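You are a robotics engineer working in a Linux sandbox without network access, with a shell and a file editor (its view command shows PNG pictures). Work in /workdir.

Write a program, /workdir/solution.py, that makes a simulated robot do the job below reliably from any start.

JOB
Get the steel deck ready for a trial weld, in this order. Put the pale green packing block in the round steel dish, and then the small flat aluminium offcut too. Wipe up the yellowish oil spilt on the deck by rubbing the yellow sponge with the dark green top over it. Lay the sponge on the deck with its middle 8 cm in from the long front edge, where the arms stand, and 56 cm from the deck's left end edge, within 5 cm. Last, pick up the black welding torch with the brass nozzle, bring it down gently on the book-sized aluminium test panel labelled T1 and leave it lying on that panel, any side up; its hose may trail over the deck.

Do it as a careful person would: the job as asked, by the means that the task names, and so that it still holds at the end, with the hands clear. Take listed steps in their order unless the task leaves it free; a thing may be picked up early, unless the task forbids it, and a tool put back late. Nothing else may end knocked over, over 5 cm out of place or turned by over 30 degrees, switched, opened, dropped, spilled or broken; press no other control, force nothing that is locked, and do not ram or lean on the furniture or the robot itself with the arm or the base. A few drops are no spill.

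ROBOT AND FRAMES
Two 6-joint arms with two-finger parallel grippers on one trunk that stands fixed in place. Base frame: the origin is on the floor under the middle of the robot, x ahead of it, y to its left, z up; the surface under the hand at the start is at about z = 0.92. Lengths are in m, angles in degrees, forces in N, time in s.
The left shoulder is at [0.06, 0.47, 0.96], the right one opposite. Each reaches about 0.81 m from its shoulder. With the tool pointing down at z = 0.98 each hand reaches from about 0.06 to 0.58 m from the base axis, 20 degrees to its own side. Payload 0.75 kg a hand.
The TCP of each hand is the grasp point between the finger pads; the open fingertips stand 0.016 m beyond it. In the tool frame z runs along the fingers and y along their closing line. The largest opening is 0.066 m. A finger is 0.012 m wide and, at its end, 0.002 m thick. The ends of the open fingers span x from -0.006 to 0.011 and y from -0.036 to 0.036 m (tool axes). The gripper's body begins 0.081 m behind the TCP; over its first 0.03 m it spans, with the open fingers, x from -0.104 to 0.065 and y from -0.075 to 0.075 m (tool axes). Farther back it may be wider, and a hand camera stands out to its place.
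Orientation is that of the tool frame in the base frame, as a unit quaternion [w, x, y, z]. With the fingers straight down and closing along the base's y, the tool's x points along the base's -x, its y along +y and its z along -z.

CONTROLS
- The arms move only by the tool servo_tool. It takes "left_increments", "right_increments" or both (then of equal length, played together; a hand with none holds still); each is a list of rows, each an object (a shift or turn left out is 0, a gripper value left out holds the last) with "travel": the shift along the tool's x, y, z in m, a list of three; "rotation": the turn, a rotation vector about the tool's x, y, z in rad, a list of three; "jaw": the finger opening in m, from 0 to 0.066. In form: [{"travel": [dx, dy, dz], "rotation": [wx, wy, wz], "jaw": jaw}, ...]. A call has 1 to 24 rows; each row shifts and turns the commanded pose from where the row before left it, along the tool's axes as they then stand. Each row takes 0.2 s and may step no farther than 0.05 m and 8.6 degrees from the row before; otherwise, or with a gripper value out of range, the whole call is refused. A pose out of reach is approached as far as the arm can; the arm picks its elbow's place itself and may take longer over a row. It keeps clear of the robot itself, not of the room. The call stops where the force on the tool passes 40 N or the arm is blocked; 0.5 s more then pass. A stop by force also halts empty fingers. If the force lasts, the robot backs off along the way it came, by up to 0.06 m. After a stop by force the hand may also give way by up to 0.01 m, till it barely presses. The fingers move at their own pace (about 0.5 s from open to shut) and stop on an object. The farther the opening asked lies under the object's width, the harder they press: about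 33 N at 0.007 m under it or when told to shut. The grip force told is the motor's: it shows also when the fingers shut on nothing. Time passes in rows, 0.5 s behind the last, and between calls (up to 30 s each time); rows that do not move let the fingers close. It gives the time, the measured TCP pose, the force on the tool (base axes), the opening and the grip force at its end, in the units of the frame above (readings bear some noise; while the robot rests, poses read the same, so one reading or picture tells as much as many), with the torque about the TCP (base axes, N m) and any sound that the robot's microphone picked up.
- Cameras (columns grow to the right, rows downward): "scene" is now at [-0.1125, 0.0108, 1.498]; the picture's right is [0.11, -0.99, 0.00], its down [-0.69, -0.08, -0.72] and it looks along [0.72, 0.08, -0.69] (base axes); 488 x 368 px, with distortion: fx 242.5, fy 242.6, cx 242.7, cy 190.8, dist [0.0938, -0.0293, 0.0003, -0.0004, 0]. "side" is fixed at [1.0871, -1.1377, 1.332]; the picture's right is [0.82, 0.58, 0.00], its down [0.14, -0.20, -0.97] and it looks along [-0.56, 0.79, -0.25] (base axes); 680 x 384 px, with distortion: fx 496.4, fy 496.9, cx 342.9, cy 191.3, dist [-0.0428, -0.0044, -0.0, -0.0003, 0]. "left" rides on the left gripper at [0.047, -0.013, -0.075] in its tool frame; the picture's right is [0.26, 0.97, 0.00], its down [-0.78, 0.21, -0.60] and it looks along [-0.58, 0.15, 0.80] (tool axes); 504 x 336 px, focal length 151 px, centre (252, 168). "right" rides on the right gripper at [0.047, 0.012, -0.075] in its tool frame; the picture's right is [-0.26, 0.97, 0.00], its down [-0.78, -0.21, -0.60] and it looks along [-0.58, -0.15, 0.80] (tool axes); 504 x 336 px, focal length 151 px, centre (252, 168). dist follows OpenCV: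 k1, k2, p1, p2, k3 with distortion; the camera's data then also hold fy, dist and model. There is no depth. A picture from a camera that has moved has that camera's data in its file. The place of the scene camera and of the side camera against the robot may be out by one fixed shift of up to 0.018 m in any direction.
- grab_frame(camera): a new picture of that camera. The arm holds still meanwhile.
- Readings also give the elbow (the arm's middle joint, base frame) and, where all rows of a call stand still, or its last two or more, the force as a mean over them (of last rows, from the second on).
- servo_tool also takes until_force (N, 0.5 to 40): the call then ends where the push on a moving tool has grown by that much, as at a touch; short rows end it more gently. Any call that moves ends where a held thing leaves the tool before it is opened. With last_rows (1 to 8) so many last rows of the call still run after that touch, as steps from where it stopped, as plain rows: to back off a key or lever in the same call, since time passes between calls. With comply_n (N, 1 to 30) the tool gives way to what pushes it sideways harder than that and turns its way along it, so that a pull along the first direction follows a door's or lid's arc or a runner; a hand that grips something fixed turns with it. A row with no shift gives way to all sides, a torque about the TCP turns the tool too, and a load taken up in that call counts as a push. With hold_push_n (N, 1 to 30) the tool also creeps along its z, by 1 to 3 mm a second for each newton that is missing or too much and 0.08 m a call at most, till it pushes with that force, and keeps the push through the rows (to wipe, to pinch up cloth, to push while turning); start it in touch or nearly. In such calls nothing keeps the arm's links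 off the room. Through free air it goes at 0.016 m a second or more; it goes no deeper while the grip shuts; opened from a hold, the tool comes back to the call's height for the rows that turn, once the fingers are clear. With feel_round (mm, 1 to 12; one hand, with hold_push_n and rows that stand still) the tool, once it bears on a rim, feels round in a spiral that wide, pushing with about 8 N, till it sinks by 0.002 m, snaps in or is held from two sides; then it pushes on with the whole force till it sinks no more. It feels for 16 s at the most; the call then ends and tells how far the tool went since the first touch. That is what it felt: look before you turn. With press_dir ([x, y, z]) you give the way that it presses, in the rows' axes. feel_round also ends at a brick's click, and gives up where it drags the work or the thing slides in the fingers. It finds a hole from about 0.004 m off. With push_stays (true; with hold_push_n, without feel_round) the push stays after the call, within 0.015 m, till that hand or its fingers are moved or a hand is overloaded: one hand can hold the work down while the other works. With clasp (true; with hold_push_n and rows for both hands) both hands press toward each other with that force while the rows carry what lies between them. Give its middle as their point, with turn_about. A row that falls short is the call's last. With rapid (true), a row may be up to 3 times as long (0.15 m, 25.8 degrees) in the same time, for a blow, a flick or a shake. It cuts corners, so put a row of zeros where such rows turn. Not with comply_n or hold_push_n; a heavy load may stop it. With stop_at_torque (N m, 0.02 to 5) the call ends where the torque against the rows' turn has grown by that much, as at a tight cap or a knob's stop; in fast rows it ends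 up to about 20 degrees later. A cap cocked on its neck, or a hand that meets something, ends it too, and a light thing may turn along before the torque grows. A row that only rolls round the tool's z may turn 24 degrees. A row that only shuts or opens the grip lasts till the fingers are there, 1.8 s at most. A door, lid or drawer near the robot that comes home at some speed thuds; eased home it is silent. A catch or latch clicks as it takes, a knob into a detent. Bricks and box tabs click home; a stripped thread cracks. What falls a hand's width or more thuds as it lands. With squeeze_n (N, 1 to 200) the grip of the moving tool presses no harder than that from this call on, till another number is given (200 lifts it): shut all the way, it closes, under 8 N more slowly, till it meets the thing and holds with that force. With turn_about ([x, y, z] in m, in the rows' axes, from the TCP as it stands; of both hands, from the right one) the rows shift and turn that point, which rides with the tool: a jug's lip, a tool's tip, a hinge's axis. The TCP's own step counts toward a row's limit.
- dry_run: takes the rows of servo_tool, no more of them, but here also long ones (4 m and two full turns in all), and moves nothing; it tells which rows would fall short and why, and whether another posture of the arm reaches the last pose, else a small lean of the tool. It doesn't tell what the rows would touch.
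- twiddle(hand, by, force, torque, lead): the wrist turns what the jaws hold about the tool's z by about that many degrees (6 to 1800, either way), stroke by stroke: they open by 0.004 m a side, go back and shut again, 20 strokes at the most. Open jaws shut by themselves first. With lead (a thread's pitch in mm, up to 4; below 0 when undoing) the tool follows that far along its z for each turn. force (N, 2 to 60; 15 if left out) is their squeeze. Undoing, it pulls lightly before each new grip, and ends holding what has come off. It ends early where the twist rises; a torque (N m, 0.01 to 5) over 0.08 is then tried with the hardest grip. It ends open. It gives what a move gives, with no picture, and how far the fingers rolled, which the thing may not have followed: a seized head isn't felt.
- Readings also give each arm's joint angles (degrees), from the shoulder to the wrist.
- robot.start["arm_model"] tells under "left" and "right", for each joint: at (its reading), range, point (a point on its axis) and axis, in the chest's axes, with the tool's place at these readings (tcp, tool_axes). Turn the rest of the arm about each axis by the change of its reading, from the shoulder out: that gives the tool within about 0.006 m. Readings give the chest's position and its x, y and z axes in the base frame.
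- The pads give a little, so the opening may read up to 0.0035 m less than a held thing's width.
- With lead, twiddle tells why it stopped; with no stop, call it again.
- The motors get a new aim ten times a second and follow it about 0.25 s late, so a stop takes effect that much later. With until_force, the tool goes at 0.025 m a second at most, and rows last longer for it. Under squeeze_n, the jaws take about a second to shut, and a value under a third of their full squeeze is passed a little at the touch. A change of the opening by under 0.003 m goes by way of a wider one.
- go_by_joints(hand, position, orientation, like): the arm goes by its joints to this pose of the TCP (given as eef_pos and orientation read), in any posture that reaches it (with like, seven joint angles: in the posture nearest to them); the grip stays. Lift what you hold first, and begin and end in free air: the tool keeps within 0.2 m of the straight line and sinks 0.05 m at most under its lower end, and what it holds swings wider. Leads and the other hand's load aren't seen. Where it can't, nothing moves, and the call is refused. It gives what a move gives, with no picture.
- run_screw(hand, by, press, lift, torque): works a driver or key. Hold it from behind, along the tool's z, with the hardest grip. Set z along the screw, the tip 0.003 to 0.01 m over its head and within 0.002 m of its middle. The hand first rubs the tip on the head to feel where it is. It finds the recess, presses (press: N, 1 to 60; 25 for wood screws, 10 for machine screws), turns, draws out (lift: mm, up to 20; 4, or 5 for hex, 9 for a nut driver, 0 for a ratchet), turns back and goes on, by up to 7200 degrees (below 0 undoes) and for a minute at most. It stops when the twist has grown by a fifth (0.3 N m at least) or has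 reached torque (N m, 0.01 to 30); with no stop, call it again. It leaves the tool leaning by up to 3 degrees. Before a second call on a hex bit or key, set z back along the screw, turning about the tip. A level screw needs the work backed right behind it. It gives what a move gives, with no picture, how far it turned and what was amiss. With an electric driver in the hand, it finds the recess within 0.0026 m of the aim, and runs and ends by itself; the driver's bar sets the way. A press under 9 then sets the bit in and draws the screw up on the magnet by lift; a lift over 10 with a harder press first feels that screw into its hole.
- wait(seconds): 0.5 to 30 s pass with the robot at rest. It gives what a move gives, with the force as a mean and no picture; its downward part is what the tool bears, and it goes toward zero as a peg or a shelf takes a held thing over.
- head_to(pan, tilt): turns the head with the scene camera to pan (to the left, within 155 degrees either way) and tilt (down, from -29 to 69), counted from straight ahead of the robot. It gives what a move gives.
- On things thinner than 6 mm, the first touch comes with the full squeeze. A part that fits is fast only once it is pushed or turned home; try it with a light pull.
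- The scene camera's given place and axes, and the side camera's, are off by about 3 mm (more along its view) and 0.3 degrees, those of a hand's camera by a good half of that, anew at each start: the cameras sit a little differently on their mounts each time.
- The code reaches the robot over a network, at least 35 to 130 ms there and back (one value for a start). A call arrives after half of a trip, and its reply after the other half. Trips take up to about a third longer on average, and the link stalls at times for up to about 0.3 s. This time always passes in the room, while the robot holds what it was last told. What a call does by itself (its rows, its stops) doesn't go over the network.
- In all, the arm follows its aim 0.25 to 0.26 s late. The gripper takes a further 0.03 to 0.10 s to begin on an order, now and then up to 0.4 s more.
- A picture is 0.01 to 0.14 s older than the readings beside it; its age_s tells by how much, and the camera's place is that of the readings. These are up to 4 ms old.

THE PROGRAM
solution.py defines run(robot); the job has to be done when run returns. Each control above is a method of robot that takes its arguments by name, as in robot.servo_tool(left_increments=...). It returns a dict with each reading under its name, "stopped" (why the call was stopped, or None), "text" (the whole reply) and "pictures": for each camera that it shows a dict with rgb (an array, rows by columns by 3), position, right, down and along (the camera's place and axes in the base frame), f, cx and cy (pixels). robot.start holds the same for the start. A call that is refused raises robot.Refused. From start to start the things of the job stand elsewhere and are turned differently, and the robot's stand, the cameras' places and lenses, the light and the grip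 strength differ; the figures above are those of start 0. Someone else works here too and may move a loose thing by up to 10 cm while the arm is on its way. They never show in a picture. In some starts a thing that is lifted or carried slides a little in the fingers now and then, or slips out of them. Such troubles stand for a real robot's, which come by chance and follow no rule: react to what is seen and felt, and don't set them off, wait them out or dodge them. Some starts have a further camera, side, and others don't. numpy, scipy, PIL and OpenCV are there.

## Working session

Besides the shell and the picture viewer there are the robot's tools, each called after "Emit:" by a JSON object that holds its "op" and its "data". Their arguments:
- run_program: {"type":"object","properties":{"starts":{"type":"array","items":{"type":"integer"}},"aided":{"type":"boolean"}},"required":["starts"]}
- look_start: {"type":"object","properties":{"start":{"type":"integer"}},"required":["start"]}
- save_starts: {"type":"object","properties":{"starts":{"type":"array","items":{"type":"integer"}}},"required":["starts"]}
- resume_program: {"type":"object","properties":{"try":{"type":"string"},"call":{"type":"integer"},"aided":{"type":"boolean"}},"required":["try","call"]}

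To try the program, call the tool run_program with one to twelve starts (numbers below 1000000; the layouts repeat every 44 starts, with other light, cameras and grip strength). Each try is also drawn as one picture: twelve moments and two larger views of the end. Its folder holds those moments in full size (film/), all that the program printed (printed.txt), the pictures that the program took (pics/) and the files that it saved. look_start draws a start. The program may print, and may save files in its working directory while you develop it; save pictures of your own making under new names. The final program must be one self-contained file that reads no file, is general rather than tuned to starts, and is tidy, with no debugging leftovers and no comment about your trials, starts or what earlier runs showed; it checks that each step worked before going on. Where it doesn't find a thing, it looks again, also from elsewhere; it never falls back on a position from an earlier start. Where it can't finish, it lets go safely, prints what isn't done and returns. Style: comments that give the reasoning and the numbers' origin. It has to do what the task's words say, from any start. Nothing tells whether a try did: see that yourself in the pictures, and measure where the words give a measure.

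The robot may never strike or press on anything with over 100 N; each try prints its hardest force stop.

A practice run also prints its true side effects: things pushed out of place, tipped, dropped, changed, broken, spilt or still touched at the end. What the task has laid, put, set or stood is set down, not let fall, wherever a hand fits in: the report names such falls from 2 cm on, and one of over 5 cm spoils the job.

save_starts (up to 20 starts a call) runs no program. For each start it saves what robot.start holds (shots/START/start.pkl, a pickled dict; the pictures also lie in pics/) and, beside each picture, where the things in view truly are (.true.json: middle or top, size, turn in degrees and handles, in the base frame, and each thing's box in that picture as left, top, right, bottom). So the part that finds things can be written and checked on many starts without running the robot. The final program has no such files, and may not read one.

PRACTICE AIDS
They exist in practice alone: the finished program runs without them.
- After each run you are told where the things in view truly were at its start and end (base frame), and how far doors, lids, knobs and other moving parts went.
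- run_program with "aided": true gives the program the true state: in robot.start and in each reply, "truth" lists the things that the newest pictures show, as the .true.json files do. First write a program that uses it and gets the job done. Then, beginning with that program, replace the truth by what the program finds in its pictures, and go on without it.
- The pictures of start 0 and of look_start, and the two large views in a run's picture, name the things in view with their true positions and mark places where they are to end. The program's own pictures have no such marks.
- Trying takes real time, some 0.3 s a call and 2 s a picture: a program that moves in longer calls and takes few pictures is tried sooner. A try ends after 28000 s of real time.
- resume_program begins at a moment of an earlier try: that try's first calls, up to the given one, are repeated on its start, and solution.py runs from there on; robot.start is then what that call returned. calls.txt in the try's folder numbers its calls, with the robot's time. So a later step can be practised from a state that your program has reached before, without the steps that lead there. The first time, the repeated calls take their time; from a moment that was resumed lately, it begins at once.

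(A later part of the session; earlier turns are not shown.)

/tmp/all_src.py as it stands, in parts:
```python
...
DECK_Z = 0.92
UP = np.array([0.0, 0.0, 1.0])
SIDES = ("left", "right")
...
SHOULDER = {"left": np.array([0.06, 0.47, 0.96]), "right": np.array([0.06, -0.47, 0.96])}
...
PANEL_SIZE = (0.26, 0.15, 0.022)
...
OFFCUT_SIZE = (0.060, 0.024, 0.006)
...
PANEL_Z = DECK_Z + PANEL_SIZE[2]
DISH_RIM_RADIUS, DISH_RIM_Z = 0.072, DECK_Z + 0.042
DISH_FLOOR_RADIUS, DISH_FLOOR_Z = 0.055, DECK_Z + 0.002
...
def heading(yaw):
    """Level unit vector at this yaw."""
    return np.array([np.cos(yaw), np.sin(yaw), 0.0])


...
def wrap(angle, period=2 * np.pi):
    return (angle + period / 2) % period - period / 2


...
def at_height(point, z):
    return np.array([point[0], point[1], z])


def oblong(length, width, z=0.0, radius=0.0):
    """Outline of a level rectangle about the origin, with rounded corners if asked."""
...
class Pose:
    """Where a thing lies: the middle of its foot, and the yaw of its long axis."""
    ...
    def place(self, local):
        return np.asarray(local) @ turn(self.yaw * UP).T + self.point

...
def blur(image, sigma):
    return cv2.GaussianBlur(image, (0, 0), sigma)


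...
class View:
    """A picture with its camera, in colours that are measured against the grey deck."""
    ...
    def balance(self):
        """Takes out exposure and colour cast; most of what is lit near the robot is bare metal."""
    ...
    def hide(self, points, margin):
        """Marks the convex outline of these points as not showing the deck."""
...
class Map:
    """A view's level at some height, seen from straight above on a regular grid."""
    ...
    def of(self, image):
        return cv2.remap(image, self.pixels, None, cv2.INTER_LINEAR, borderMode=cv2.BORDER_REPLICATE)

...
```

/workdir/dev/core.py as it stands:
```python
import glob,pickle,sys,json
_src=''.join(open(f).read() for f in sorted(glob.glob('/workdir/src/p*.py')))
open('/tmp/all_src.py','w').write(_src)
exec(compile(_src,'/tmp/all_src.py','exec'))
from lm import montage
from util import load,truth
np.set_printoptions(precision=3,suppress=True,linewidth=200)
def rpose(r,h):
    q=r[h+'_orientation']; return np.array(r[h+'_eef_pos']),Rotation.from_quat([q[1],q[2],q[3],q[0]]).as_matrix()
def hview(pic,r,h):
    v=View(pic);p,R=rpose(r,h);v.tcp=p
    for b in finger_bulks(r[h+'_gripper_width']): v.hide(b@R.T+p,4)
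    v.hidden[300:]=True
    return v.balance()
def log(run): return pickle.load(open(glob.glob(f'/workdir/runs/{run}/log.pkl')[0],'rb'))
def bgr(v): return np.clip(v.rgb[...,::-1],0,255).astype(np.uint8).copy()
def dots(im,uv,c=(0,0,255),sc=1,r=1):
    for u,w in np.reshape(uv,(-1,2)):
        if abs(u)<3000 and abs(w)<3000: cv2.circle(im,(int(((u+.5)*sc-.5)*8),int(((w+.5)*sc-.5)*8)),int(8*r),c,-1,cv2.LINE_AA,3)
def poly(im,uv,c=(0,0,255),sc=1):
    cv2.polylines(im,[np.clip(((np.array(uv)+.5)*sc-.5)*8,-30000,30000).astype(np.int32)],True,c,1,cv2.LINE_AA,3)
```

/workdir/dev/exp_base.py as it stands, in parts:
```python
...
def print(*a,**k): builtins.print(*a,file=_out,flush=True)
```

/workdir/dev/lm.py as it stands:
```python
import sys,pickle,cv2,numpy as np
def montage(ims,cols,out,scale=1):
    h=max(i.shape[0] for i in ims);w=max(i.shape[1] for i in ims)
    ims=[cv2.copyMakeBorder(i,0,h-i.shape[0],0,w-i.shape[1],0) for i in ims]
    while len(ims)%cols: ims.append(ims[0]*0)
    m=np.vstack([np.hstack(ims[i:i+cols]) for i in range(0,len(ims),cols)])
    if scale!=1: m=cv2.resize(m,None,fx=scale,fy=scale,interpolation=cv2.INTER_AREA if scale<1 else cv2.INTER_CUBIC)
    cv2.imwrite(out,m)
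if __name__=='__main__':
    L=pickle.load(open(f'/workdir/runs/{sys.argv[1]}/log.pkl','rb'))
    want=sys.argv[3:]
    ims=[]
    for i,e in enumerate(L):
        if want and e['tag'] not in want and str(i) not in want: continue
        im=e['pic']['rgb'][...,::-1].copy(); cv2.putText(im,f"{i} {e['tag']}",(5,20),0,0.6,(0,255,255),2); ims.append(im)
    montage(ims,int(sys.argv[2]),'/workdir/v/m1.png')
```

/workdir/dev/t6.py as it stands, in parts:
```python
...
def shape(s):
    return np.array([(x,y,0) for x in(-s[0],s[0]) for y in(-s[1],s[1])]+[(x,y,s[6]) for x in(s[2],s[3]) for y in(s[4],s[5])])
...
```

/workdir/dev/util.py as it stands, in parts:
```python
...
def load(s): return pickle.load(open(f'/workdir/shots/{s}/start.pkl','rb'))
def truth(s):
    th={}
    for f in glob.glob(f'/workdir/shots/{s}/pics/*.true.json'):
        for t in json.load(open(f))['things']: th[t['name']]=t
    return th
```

View /workdir/v/m1.png

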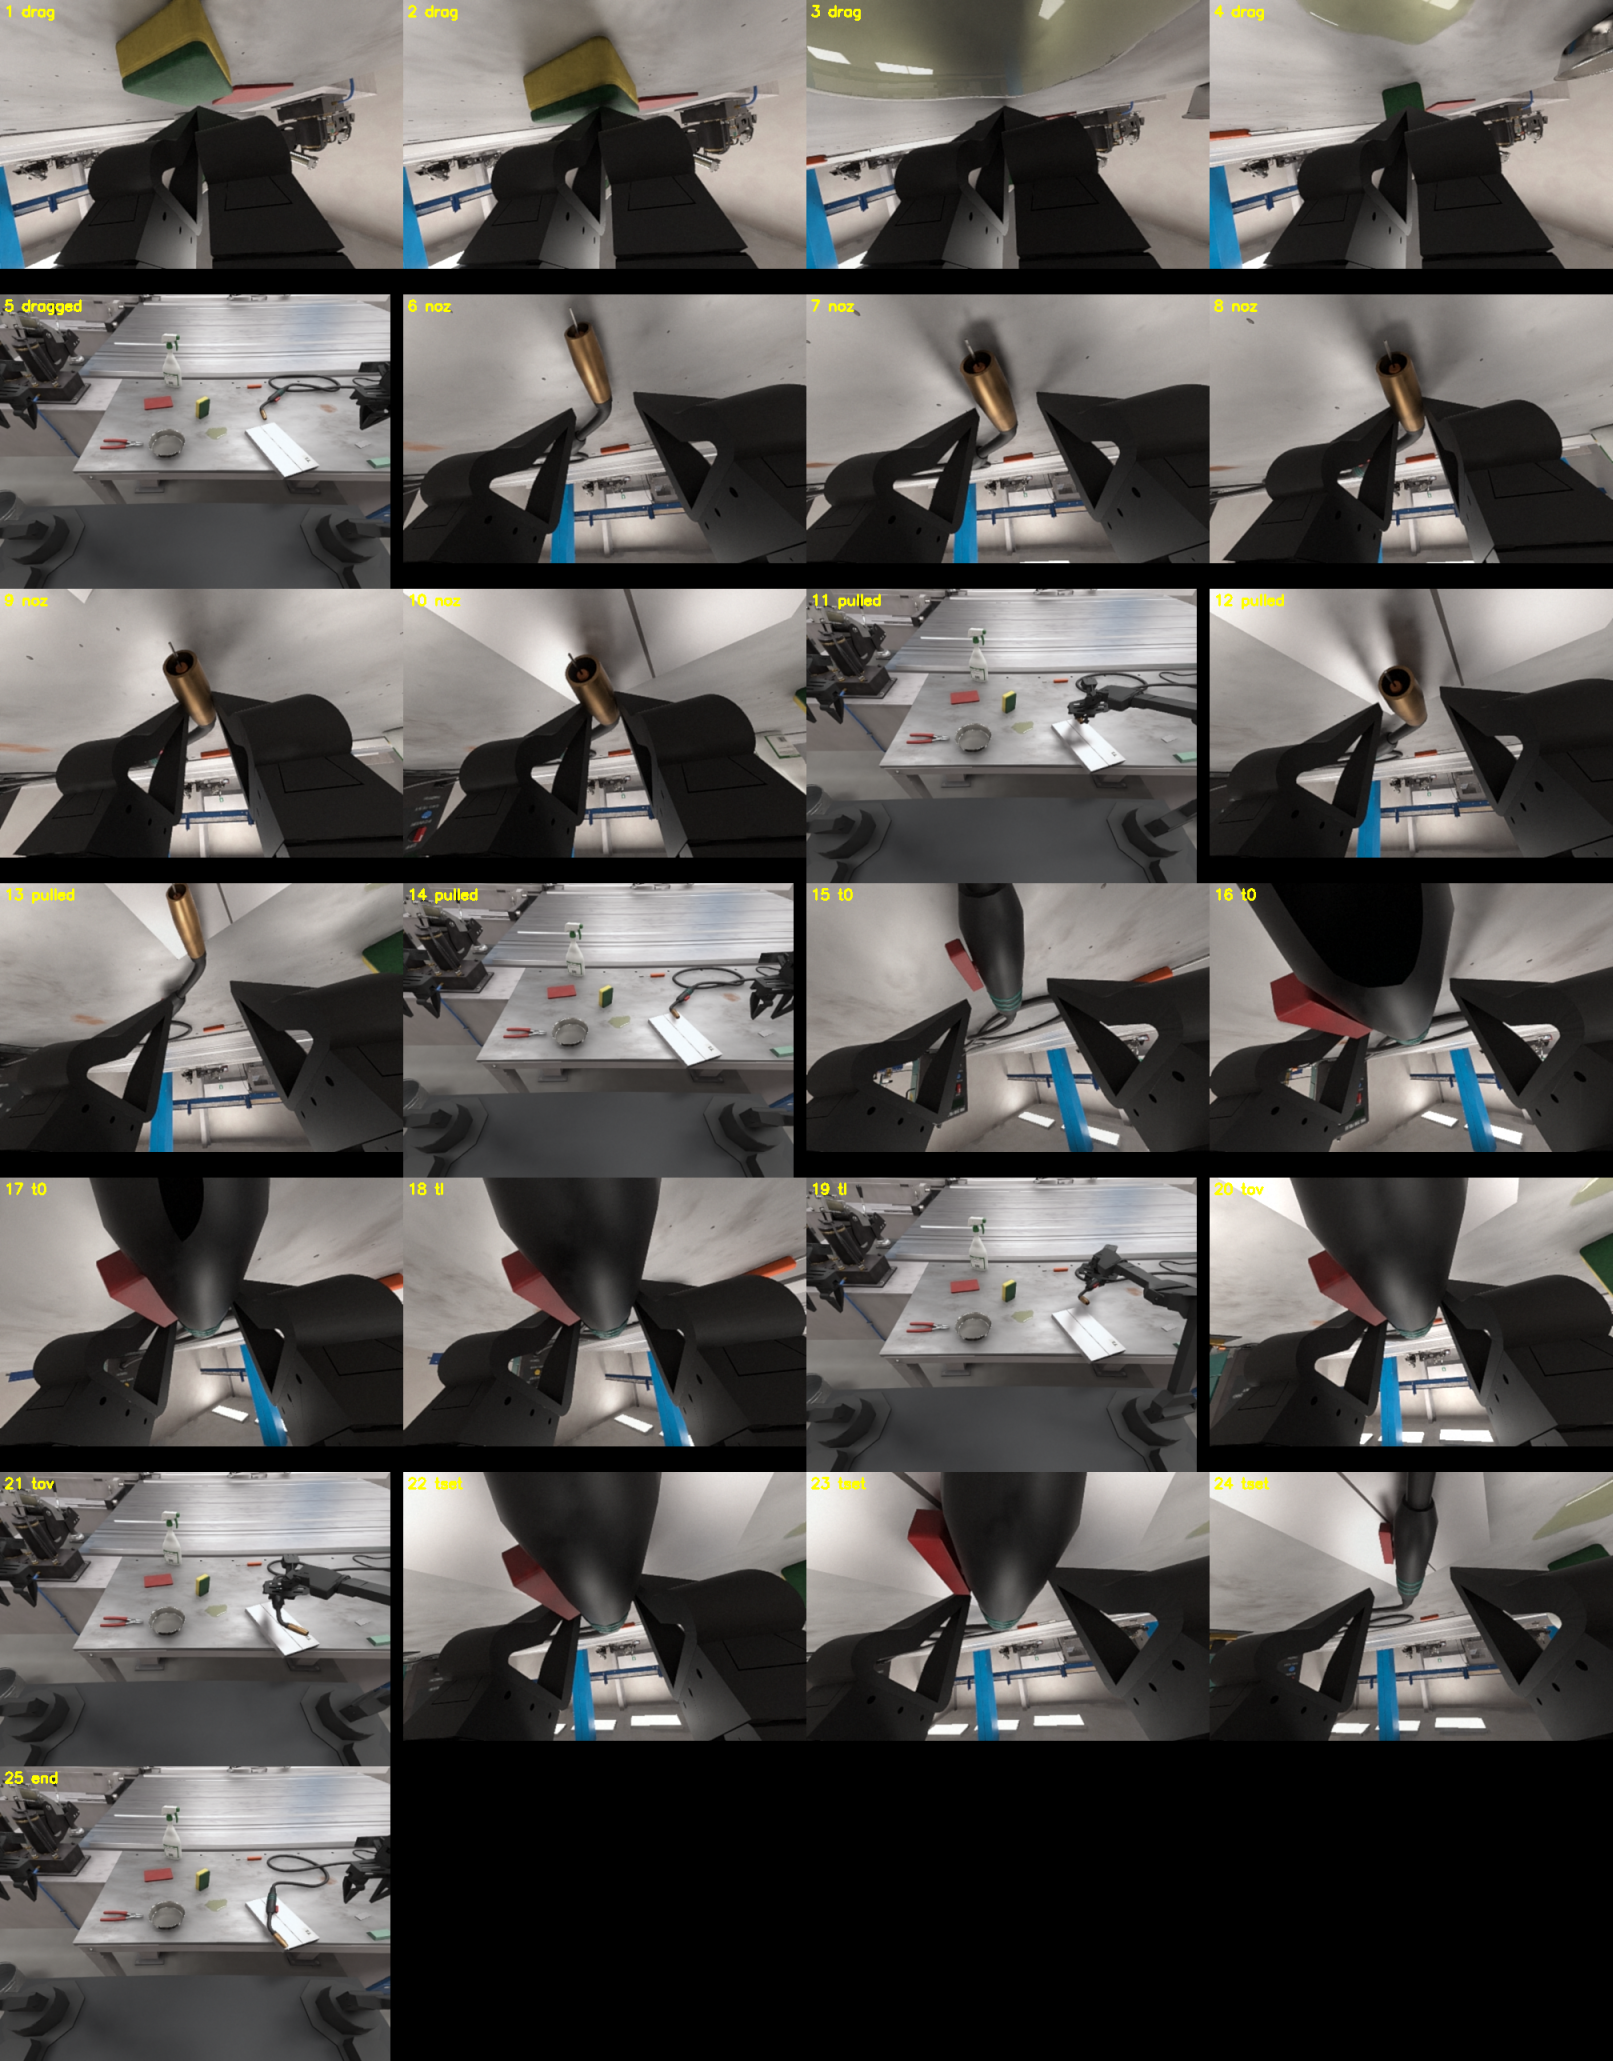

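```bash
cd /workdir/dev; cut -c1-200 ../runs/009_start16/out.txt | grep -v PIC | awk '/stretch/{c++} c>=2' | grep -v ' r1  ' ; python3 - <<'E'
from core import *
L=log('009_start16');ims=[]
for i,e in enumerate(L):
    if e['tag'] in('pulled','t0','tl','tov','tset','end'):
        im=e['pic']['rgb'][...,::-1].copy()
        if e['cam']=='scene': im=cv2.resize(im[70:238,220:472],None,fx=2,fy=2,interpolation=cv2.INTER_CUBIC)
        cv2.putText(im,f"{i} {e['tag']}",(5,20),0,0.6,(0,255,255),2); ims.append(im)
montage(ims[2:14]+ims[-1:],4,'/workdir/v/m1.png',.85)
E
```

```text
stretch 0.5659
  #80 93.7 r11  [0.5516, -0.156, 1.0432] d[-1, -5, 1] t[0.4, 0.7] F[-21, -16, -9] e54 w=0.0499 g=0.0 
  #81 95.0 r4  [0.5888, -0.1515, 0.9769] d[-4, -1, 1] t[0.2, 0.8] F[-24, -16, -6] e51 w=0.0499 g=0.0 
  #85 97.5 r2  [0.6045, -0.1493, 0.9526] d[-2, 3, 5] t[0.6, 0.2] F[7, 6, 8] e50 w=0.0499 g=0.1 
T {'centre': [0.692, -0.243, 0.938], 'yaw': -89.0, 'tilt': 92, 'handles': [[0.759, -0.266, 0.941]]} [0.591, -0.154, 0.93]
  #94 105.1 r8  [0.5904, -0.1554, 0.955] d[-2, 1, -36] t[-1.1, 3.2] F[0, 0, -13] e50 w=0.0204 g=25.1 
T {'centre': [0.68, -0.247, 0.945], 'yaw': -87.0, 'tilt': 86, 'handles': [[0.747, -0.268, 0.942]]} [0.576, -0.16, 0.946]
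  #96 108.3 r13  [0.4971, -0.1848, 0.9714] d[1, 0, -20] t[-0.6, 2.1] F[21, 14, -2] e85 w=0.0197 g=25.4 
T {'centre': [0.598, -0.265, 0.959], 'yaw': -78.0, 'tilt': 73, 'handles': [[0.665, -0.279, 0.945]]} [0.484, -0.191, 0.968]
  #107 115.1 r3  [0.4965, -0.1841, 1.0368] d[0, 1, -19] t[-0.7, 1.8] F[-1, 0, -9] e75 w=0.0494 g=0.0 
  #109 117.7 r10  [0.2738, -0.4739, 1.1445] d[4, -4, -5] t[1.1, 0.8] F[4, 1, -3] e98 w=0.0494 g=0.1 
T {'centre': [0.596, -0.267, 0.95], 'yaw': -78.0, 'tilt': 75, 'handles': [[0.665, -0.28, 0.94]]} [0.481, -0.193, 0.952]
torch [ 0.665 -0.28   0.94 ] [35. 20.] 0.5364
  #111 120.3 r10  [0.5951, -0.2756, 1.0462] d[-6, -2, -1] t[0.3, 1.0] F[-17, -9, -7] e73 w=0.0655 g=0.1 
  #112 121.7 r4  [0.6291, -0.2741, 0.9799] d[-4, 3, 1] t[0.4, 0.8] F[-15, -8, 0] e73 w=0.0655 g=0.1 
  #115 123.9 r4  [0.6646, -0.2792, 0.9564] d[-5, 3, -2] t[0.5, 0.6] F[-23, -11, -4] e64 w=0.0655 g=0.0 
T {'centre': [0.597, -0.266, 0.95], 'yaw': -78.0, 'tilt': 75, 'handles': [[0.665, -0.279, 0.94]]} [0.482, -0.193, 0.952]
  #123 131.8 r14  [0.6414, -0.2904, 1.0071] d[1, 0, -44] t[-0.3, 4.5] F[0, 0, -17] e62 w=0.036 g=25.1 
T {'centre': [0.57, -0.275, 1.007], 'yaw': -77.0, 'tilt': 73, 'handles': [[0.638, -0.289, 0.994]]} [0.455, -0.203, 1.009]
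turn -67.6761 [ 0.4273 -0.2082  1.04  ] 0.5587
  #126 135.9 r16  [0.4257, -0.2098, 1.036] d[-2, -2, -4] t[0.5, 0.0] F[-10, -15, -10] e59 w=0.036 g=25.3 
T {'centre': [0.413, -0.14, 1.03], 'yaw': -143.0, 'tilt': 75, 'handles': [[0.428, -0.209, 1.021]]} [0.433, -0.006, 1.022]
  #129 137.8 r6  [0.427, -0.2072, 0.9795] d[0, 1, 1] t[0.8, 0.1] F[3, 4, 3] e67 w=0.036 g=24.9 
T {'centre': [0.414, -0.14, 0.976], 'yaw': -142.0, 'tilt': 71, 'handles': [[0.429, -0.208, 0.961]]} [0.433, -0.006, 0.982]
T {'centre': [0.382, -0.163, 0.951], 'yaw': -112.0, 'tilt': 101, 'handles': [[0.433, -0.211, 0.96]]} [0.325, -0.039, 0.949]
  #137 143.3 r4  [0.4092, -0.1623, 1.0345] d[-3, -3, 1] t[0.4, 0.1] F[-16, -24, -8] e46 w=0.066 g=0.0 
  #139 146.8 r14  [0.269, -0.4752, 1.1411] d[-1, -5, -9] t[0.9, 0.8] F[1, 1, -9] e99 w=0.066 g=0.0 
T {'centre': [0.382, -0.162, 0.951], 'yaw': -112.0, 'tilt': 102, 'handles': [[0.433, -0.21, 0.961]]} [0.327, -0.038, 0.946]
```

View /workdir/v/m1.png

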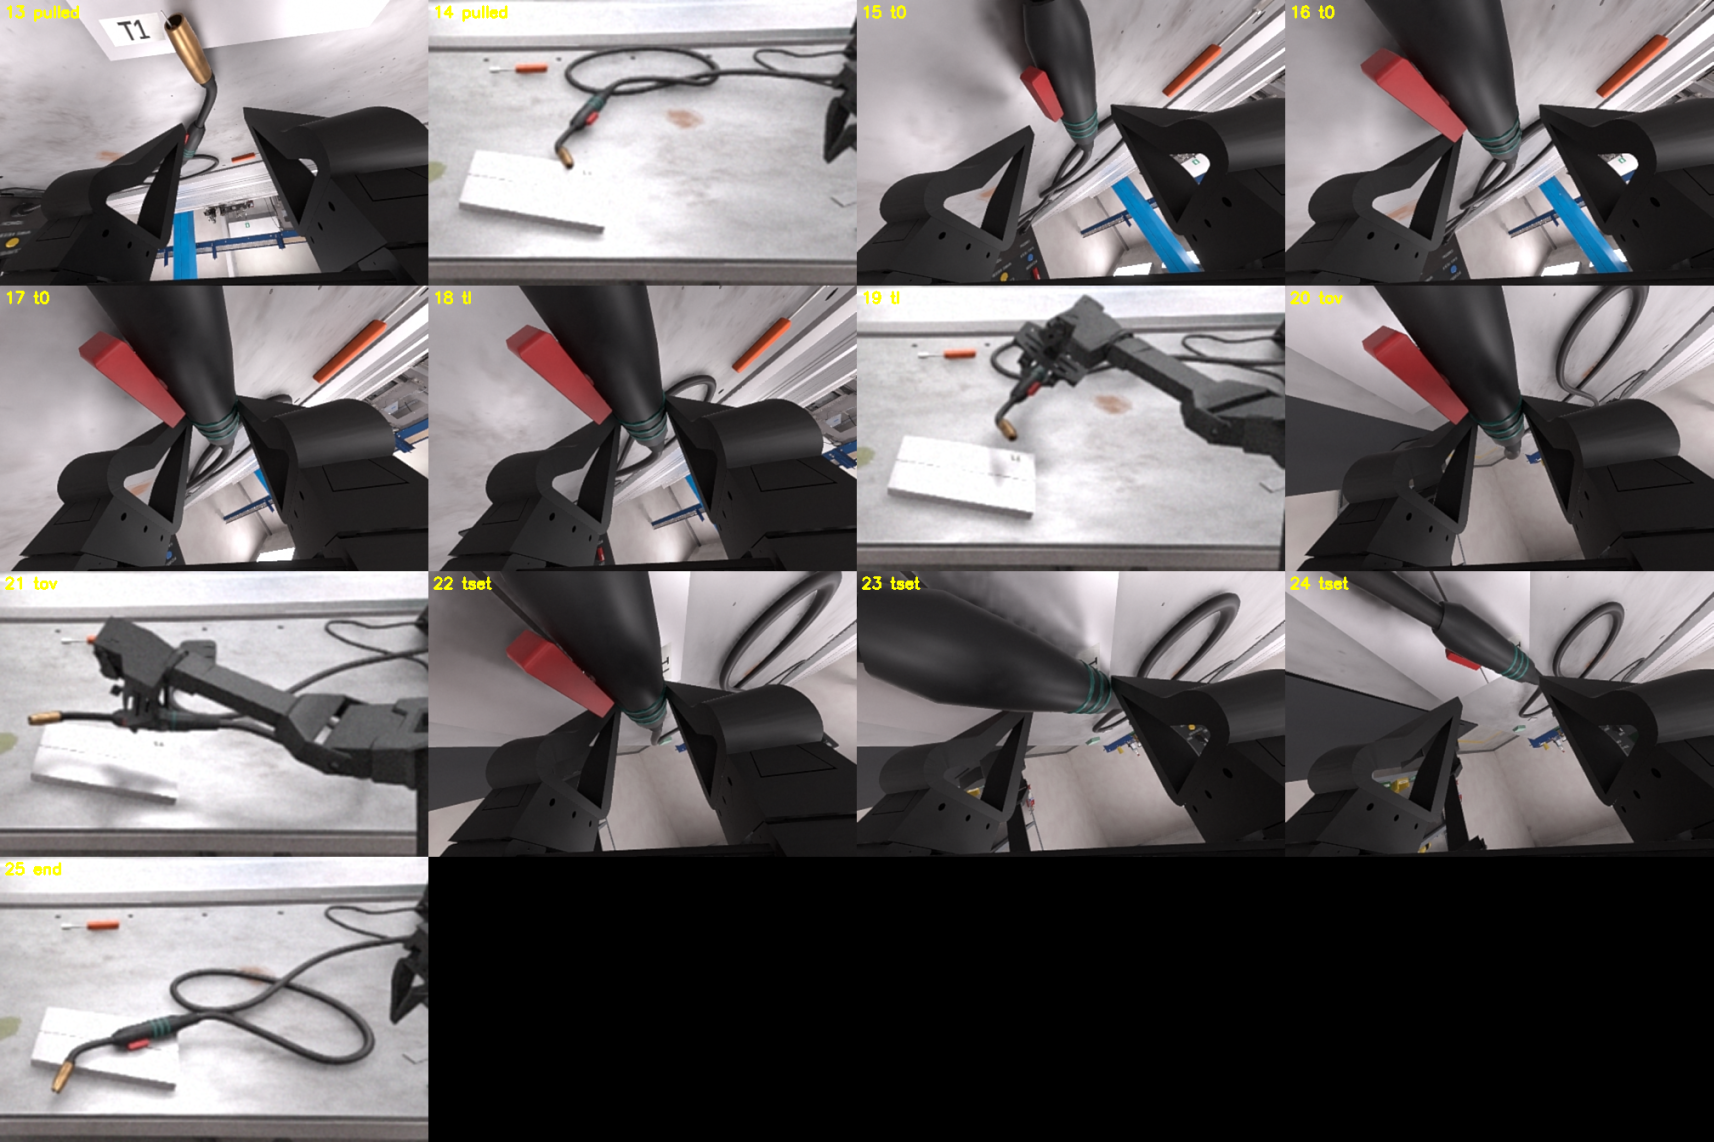

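```bash
cd /workdir; cat > src/p3_edges.py <<'E'
# ---------------------------------------------------------------- bare metal things, by their edges

class Edges:
    """The slopes of a map's brightness. Metal on metal shows little else than its outline."""

    def __init__(self, view, level, faint):
        self.light = level.of(view.light)
        shade = blur(np.log(np.maximum(self.light, 0.05)), 0.7)
        self.slope = [cv2.Sobel(shade, -1, 0, 1) / 8, cv2.Sobel(shade, -1, 1, 0) / 8]     # along x, along y
        self.seen, self.faint = level.seen, faint

    def across(self, yaw):
        """0 to 1: how clearly an edge runs across this direction. One of slope `faint` counts half."""
        cos, sin = np.float32([np.cos(yaw), np.sin(yaw)])
        normal = np.abs(self.slope[0] * cos + self.slope[1] * sin)
        askew = np.abs(self.slope[1] * cos - self.slope[0] * sin)
        return blur(np.where(self.seen, normal / (normal + 2 * askew + self.faint), np.float32(0.15)), 0.8)


def mean_over(image, outline, cell):
    """For each cell of a map, the mean over a line or convex area that is placed about that cell."""
    half = int(np.abs(outline).max() / cell) + 2
    kernel = np.zeros((2 * half + 1, 2 * half + 1), np.float32)
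    cv2.fillConvexPoly(kernel, np.rint((outline[:, 1::-1] / cell + half) * 8).astype(np.int32), 1.0, shift=3)
    return cv2.filter2D(image, -1, kernel / kernel.sum(), borderType=cv2.BORDER_REPLICATE)


def search_oblong(level, edges, size, plain):
    """The place and yaw at which all four sides of an oblong lie best on edges: (score, pose).

    plain is 1 where the map looks like the thing's top, and less where it doesn't.
    """
    best = (0.0, None)
    for yaw in np.radians(np.arange(-90, 90, 3)):
        frame = Pose(np.zeros(3), yaw)
        corners = frame.place(oblong(*size[:2]))
        long_sides, ends = edges.across(yaw + np.pi / 2), edges.across(yaw)
        sides = [mean_over((long_sides, ends)[i % 2], corners[[i, (i + 1) % 4]], level.cell) for i in range(4)]
        # By the geometric mean, one strong line can't make up for sides that aren't there.
        score = np.prod(np.maximum(sides, 0.0) + np.float32(0.05), axis=0) ** 0.25
        score *= mean_over(plain, 0.85 * corners, level.cell)
        cell = np.unravel_index(score.argmax(), score.shape)
        if score[cell] > best[0]:
            best = (float(score[cell]), Pose(level.points[cell] - size[2] * UP, yaw))
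    return best


def find_panel(view):
    level = Map(view, (0.45, -0.15, PANEL_Z), (0.33, 0.6), 0.003)
    edges = Edges(view, level, 0.012)
    bright = np.clip((edges.light - 0.5) / 0.65, 0, 1)      # aluminium is brighter than the steel
    return search_oblong(level, edges, PANEL_SIZE, np.where(level.seen, bright, np.float32(0.7)))


def find_offcut(view, near, reach, z):
    """Looks within reach of a point for the offcut, lying at height z."""
    level = Map(view, at_height(near, z + OFFCUT_SIZE[2]), (reach + 0.035,) * 2, 0.001)
    edges = Edges(view, level, 0.005)
    # The panel's label is of about the same size, but bears dark writing. The block and the oil have colour.
    marked = edges.light < 0.7 * cv2.medianBlur(np.uint8(np.clip(edges.light * 100, 0, 255)), 41) / 100
    tinted = np.maximum(np.abs(level.of(view.green)), level.of(view.yellow)) > 0.09
    plain = np.where(level.seen, np.where(marked | tinted | (edges.light < 0.5), -3.0, 1.0), 0.6)
    return search_oblong(level, edges, OFFCUT_SIZE, plain.astype(np.float32))


def find_dish(view, near, reach):
    """The place where both the rim and the edge of the floor lie best on edges: (score, pose)."""
    cell = 0.003 if view.tcp is None else 0.0015
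    score = 1.0
    for radius, z in ((DISH_RIM_RADIUS, DISH_RIM_Z), (DISH_FLOOR_RADIUS, DISH_FLOOR_Z)):
        level = Map(view, at_height(near, z), np.add(reach, (DISH_RIM_RADIUS,) * 2), cell)
        edges = Edges(view, level, 0.02)
        yaws = np.arange(20) * np.pi / 20
        ring = 0.0
        for yaw in yaws:
            strength = edges.across(yaw)
            for spoke in (radius * heading(yaw), -radius * heading(yaw)):
                ring += cv2.warpAffine(strength, np.c_[np.eye(2), -spoke[1::-1] / cell], strength.shape[::-1])
        score = score * np.sqrt(ring / (2 * len(yaws)))
    best = np.unravel_index(score.argmax(), score.shape)
    return float(score[best]), Pose(at_height(level.points[best], DECK_Z))


E
cd dev; cat >> core.py <<'E'
def hide_arm(v,r,h):
    p,R=rpose(r,h);cube=np.array([(x,y,z) for x in(-1,1) for y in(-1,1) for z in(-1,1)])
    ch=[SHOULDER[h],np.array(r[h+'_elbow']),p-.2*R[:,2]]
    for a,b in zip(ch,ch[1:]): v.hide(np.vstack([a+.035*cube,b+.035*cube]),1)
    v.hide(np.vstack([cube*(.065,.08,.06)+(-.02,0,-.14),cube*(.01,.04,0)+(0,0,.016)])@R.T+p,1)
def sview(pic,r):
    v=View(pic)
    for h in SIDES: hide_arm(v,r,h)
    return v.balance()
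def scenes(pat='*',tags=None):
    for f in sorted(glob.glob(f'/workdir/runs/{pat}/log.pkl')):
        for i,e in enumerate(pickle.load(open(f,'rb'))):
            if e['cam']=='scene' and (tags is None or e['tag'] in tags): yield f.split('/')[-2]+f':{i}',sview(e['pic'],e['r']),e['truth']
def starts(rng=range(44)):
    for s in rng:
        d=load(s); yield str(s),sview(d['pictures']['scene'],d),truth(s)
E
cat > t10.py <<'E'
from core import *
import time,itertools
for n,v,T in itertools.chain(scenes(tags=['home']),starts()):
    t=time.time();s,P=find_panel(v);t1=time.time();s2,Q=find_dish(v,(.45,.15,0),(.25,.4));t2=time.time()
    p=T['aluminium test panel']
    print(n,f"panel {s:.2f}",((P.point-p['centre'])[:2]*1000).round(),round(np.degrees(wrap(P.yaw-np.radians(p['yaw']),np.pi))),f"dish {s2:.2f}",((Q.point-T['steel parts dish']['centre'])[:2]*1000).round(),f'{t1-t:.1f} {t2-t1:.1f}')
E
python3 t10.py
```

```text
005_start19:0 panel 0.70 [ 3. -8.] 0 dish 0.49 [-4. -1.] 1.3 0.1
005_start4:0 panel 0.63 [15. -3.] 1 dish 0.50 [7. 2.] 1.3 0.1
005_start9:0 panel 0.56 [12. -9.] 0 dish 0.41 [ 8. -5.] 1.3 0.0
006_start4:0 panel 0.62 [15. -3.] 1 dish 0.49 [7. 2.] 1.3 0.0
007_start19:0 panel 0.70 [ 3. -8.] 0 dish 0.49 [-4. -1.] 1.3 0.0
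008_start19:0 panel 0.71 [ 3. -8.] 0 dish 0.50 [-4. -4.] 1.3 0.0
009_start16:0 panel 0.42 [16. -6.] 1 dish 0.50 [ 6. -2.] 1.3 0.1
009_start3:0 panel 0.71 [ 9. -1.] 1 dish 0.48 [1. 5.] 1.3 0.0
0 panel 0.41 [13. -5.] -1 dish 0.55 [10.  1.] 1.4 0.1
1 panel 0.59 [10. -7.] 0 dish 0.56 [7. 5.] 1.3 0.0
2 panel 0.49 [ 10. -19.] -1 dish 0.48 [  7. -10.] 1.4 0.1
3 panel 0.72 [ 9. -1.] 1 dish 0.49 [1. 5.] 1.3 0.0
4 panel 0.60 [15. -3.] 1 dish 0.51 [7. 2.] 1.4 0.0
5 panel 0.63 [10.  0.] 0 dish 0.54 [ 8. 11.] 1.3 0.0
6 panel 0.55 [12. -5.] 1 dish 0.52 [5. 6.] 1.4 0.0
7 panel 0.53 [ 17. -11.] -1 dish 0.56 [7. 7.] 1.3 0.0
8 panel 0.71 [4. 8.] -1 dish 0.53 [-1. 11.] 1.3 0.0
9 panel 0.57 [12. -9.] 0 dish 0.43 [ 5. -2.] 1.3 0.0
10 panel 0.68 [ 7. -8.] 0 dish 0.49 [2. 1.] 1.4 0.1
11 panel 0.36 [37. 66.] -89 dish 0.51 [6. 7.] 1.3 0.1
12 panel 0.69 [  8. -15.] -1 dish 0.40 [-33. -23.] 1.4 0.0
13 panel 0.57 [-2. -3.] 0 dish 0.51 [-6.  6.] 1.4 0.0
14 panel 0.60 [ 6. -3.] 1 dish 0.49 [-9.  3.] 1.4 0.0
15 panel 0.63 [ 14. -12.] -1 dish 0.51 [ 6. -1.] 1.3 0.0
16 panel 0.35 [-83. 558.] 16 dish 0.36 [-27. -20.] 1.3 0.0
17 panel 0.67 [ 7. -1.] 0 dish 0.50 [-8.  3.] 1.3 0.0
18 panel 0.68 [ 7. -7.] 1 dish 0.52 [-3. -3.] 1.3 0.1
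19 panel 0.68 [ 6. -8.] 0 dish 0.52 [-1. -1.] 1.3 0.0
20 panel 0.67 [ 3. -8.] -1 dish 0.50 [2. 4.] 1.3 0.0
21 panel 0.46 [ 7. -1.] 1 dish 0.53 [-0.  5.] 1.4 0.1
22 panel 0.65 [ 6. -2.] 0 dish 0.52 [3. 8.] 1.3 0.0
23 panel 0.74 [ 7. -3.] 0 dish 0.51 [ 5. -0.] 1.4 0.1
24 panel 0.73 [ 6. -6.] -1 dish 0.50 [4. 1.] 1.3 0.0
25 panel 0.73 [4. 5.] 1 dish 0.51 [-5.  4.] 1.4 0.1
26 panel 0.73 [10. -7.] 1 dish 0.55 [ 6. -1.] 1.4 0.0
27 panel 0.68 [12. -9.] 1 dish 0.50 [ 6. -3.] 1.3 0.1
28 panel 0.52 [ 1. -2.] -1 dish 0.55 [-5.  5.] 1.4 0.0
29 panel 0.65 [ 2. -6.] 0 dish 0.52 [ 0. -0.] 1.2 0.0
30 panel 0.72 [11. -2.] 0 dish 0.47 [ 4. -0.] 1.3 0.0
31 panel 0.66 [ 0. -7.] 2 dish 0.55 [-4.  1.] 1.3 0.0
32 panel 0.45 [  6. -12.] -1 dish 0.46 [ 3. -0.] 1.3 0.1
33 panel 0.61 [ 8. -7.] 0 dish 0.50 [4. 2.] 1.3 0.0
34 panel 0.53 [ 9. -8.] 1 dish 0.53 [4. 6.] 1.3 0.0
35 panel 0.63 [ 2. -1.] 1 dish 0.54 [-3.  6.] 1.3 0.0
36 panel 0.71 [ 7. -5.] -1 dish 0.50 [ 0. -4.] 1.3 0.0
37 panel 0.54 [ 5. -8.] -1 dish 0.40 [-36. -23.] 1.2 0.0
38 panel 0.55 [5. 1.] 0 dish 0.55 [2. 7.] 1.3 0.0
39 panel 0.70 [ 13. -10.] -1 dish 0.52 [3. 2.] 1.3 0.0
40 panel 0.53 [18. -4.] -1 dish 0.48 [9. 6.] 1.3 0.0
41 panel 0.49 [10. -3.] 0 dish 0.55 [7. 4.] 1.3 0.0
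42 panel 0.71 [ 6. -2.] 0 dish 0.53 [2. 2.] 1.2 0.0
43 panel 0.63 [8. 0.] -1 dish 0.49 [ 1. -0.] 1.3 0.0
```

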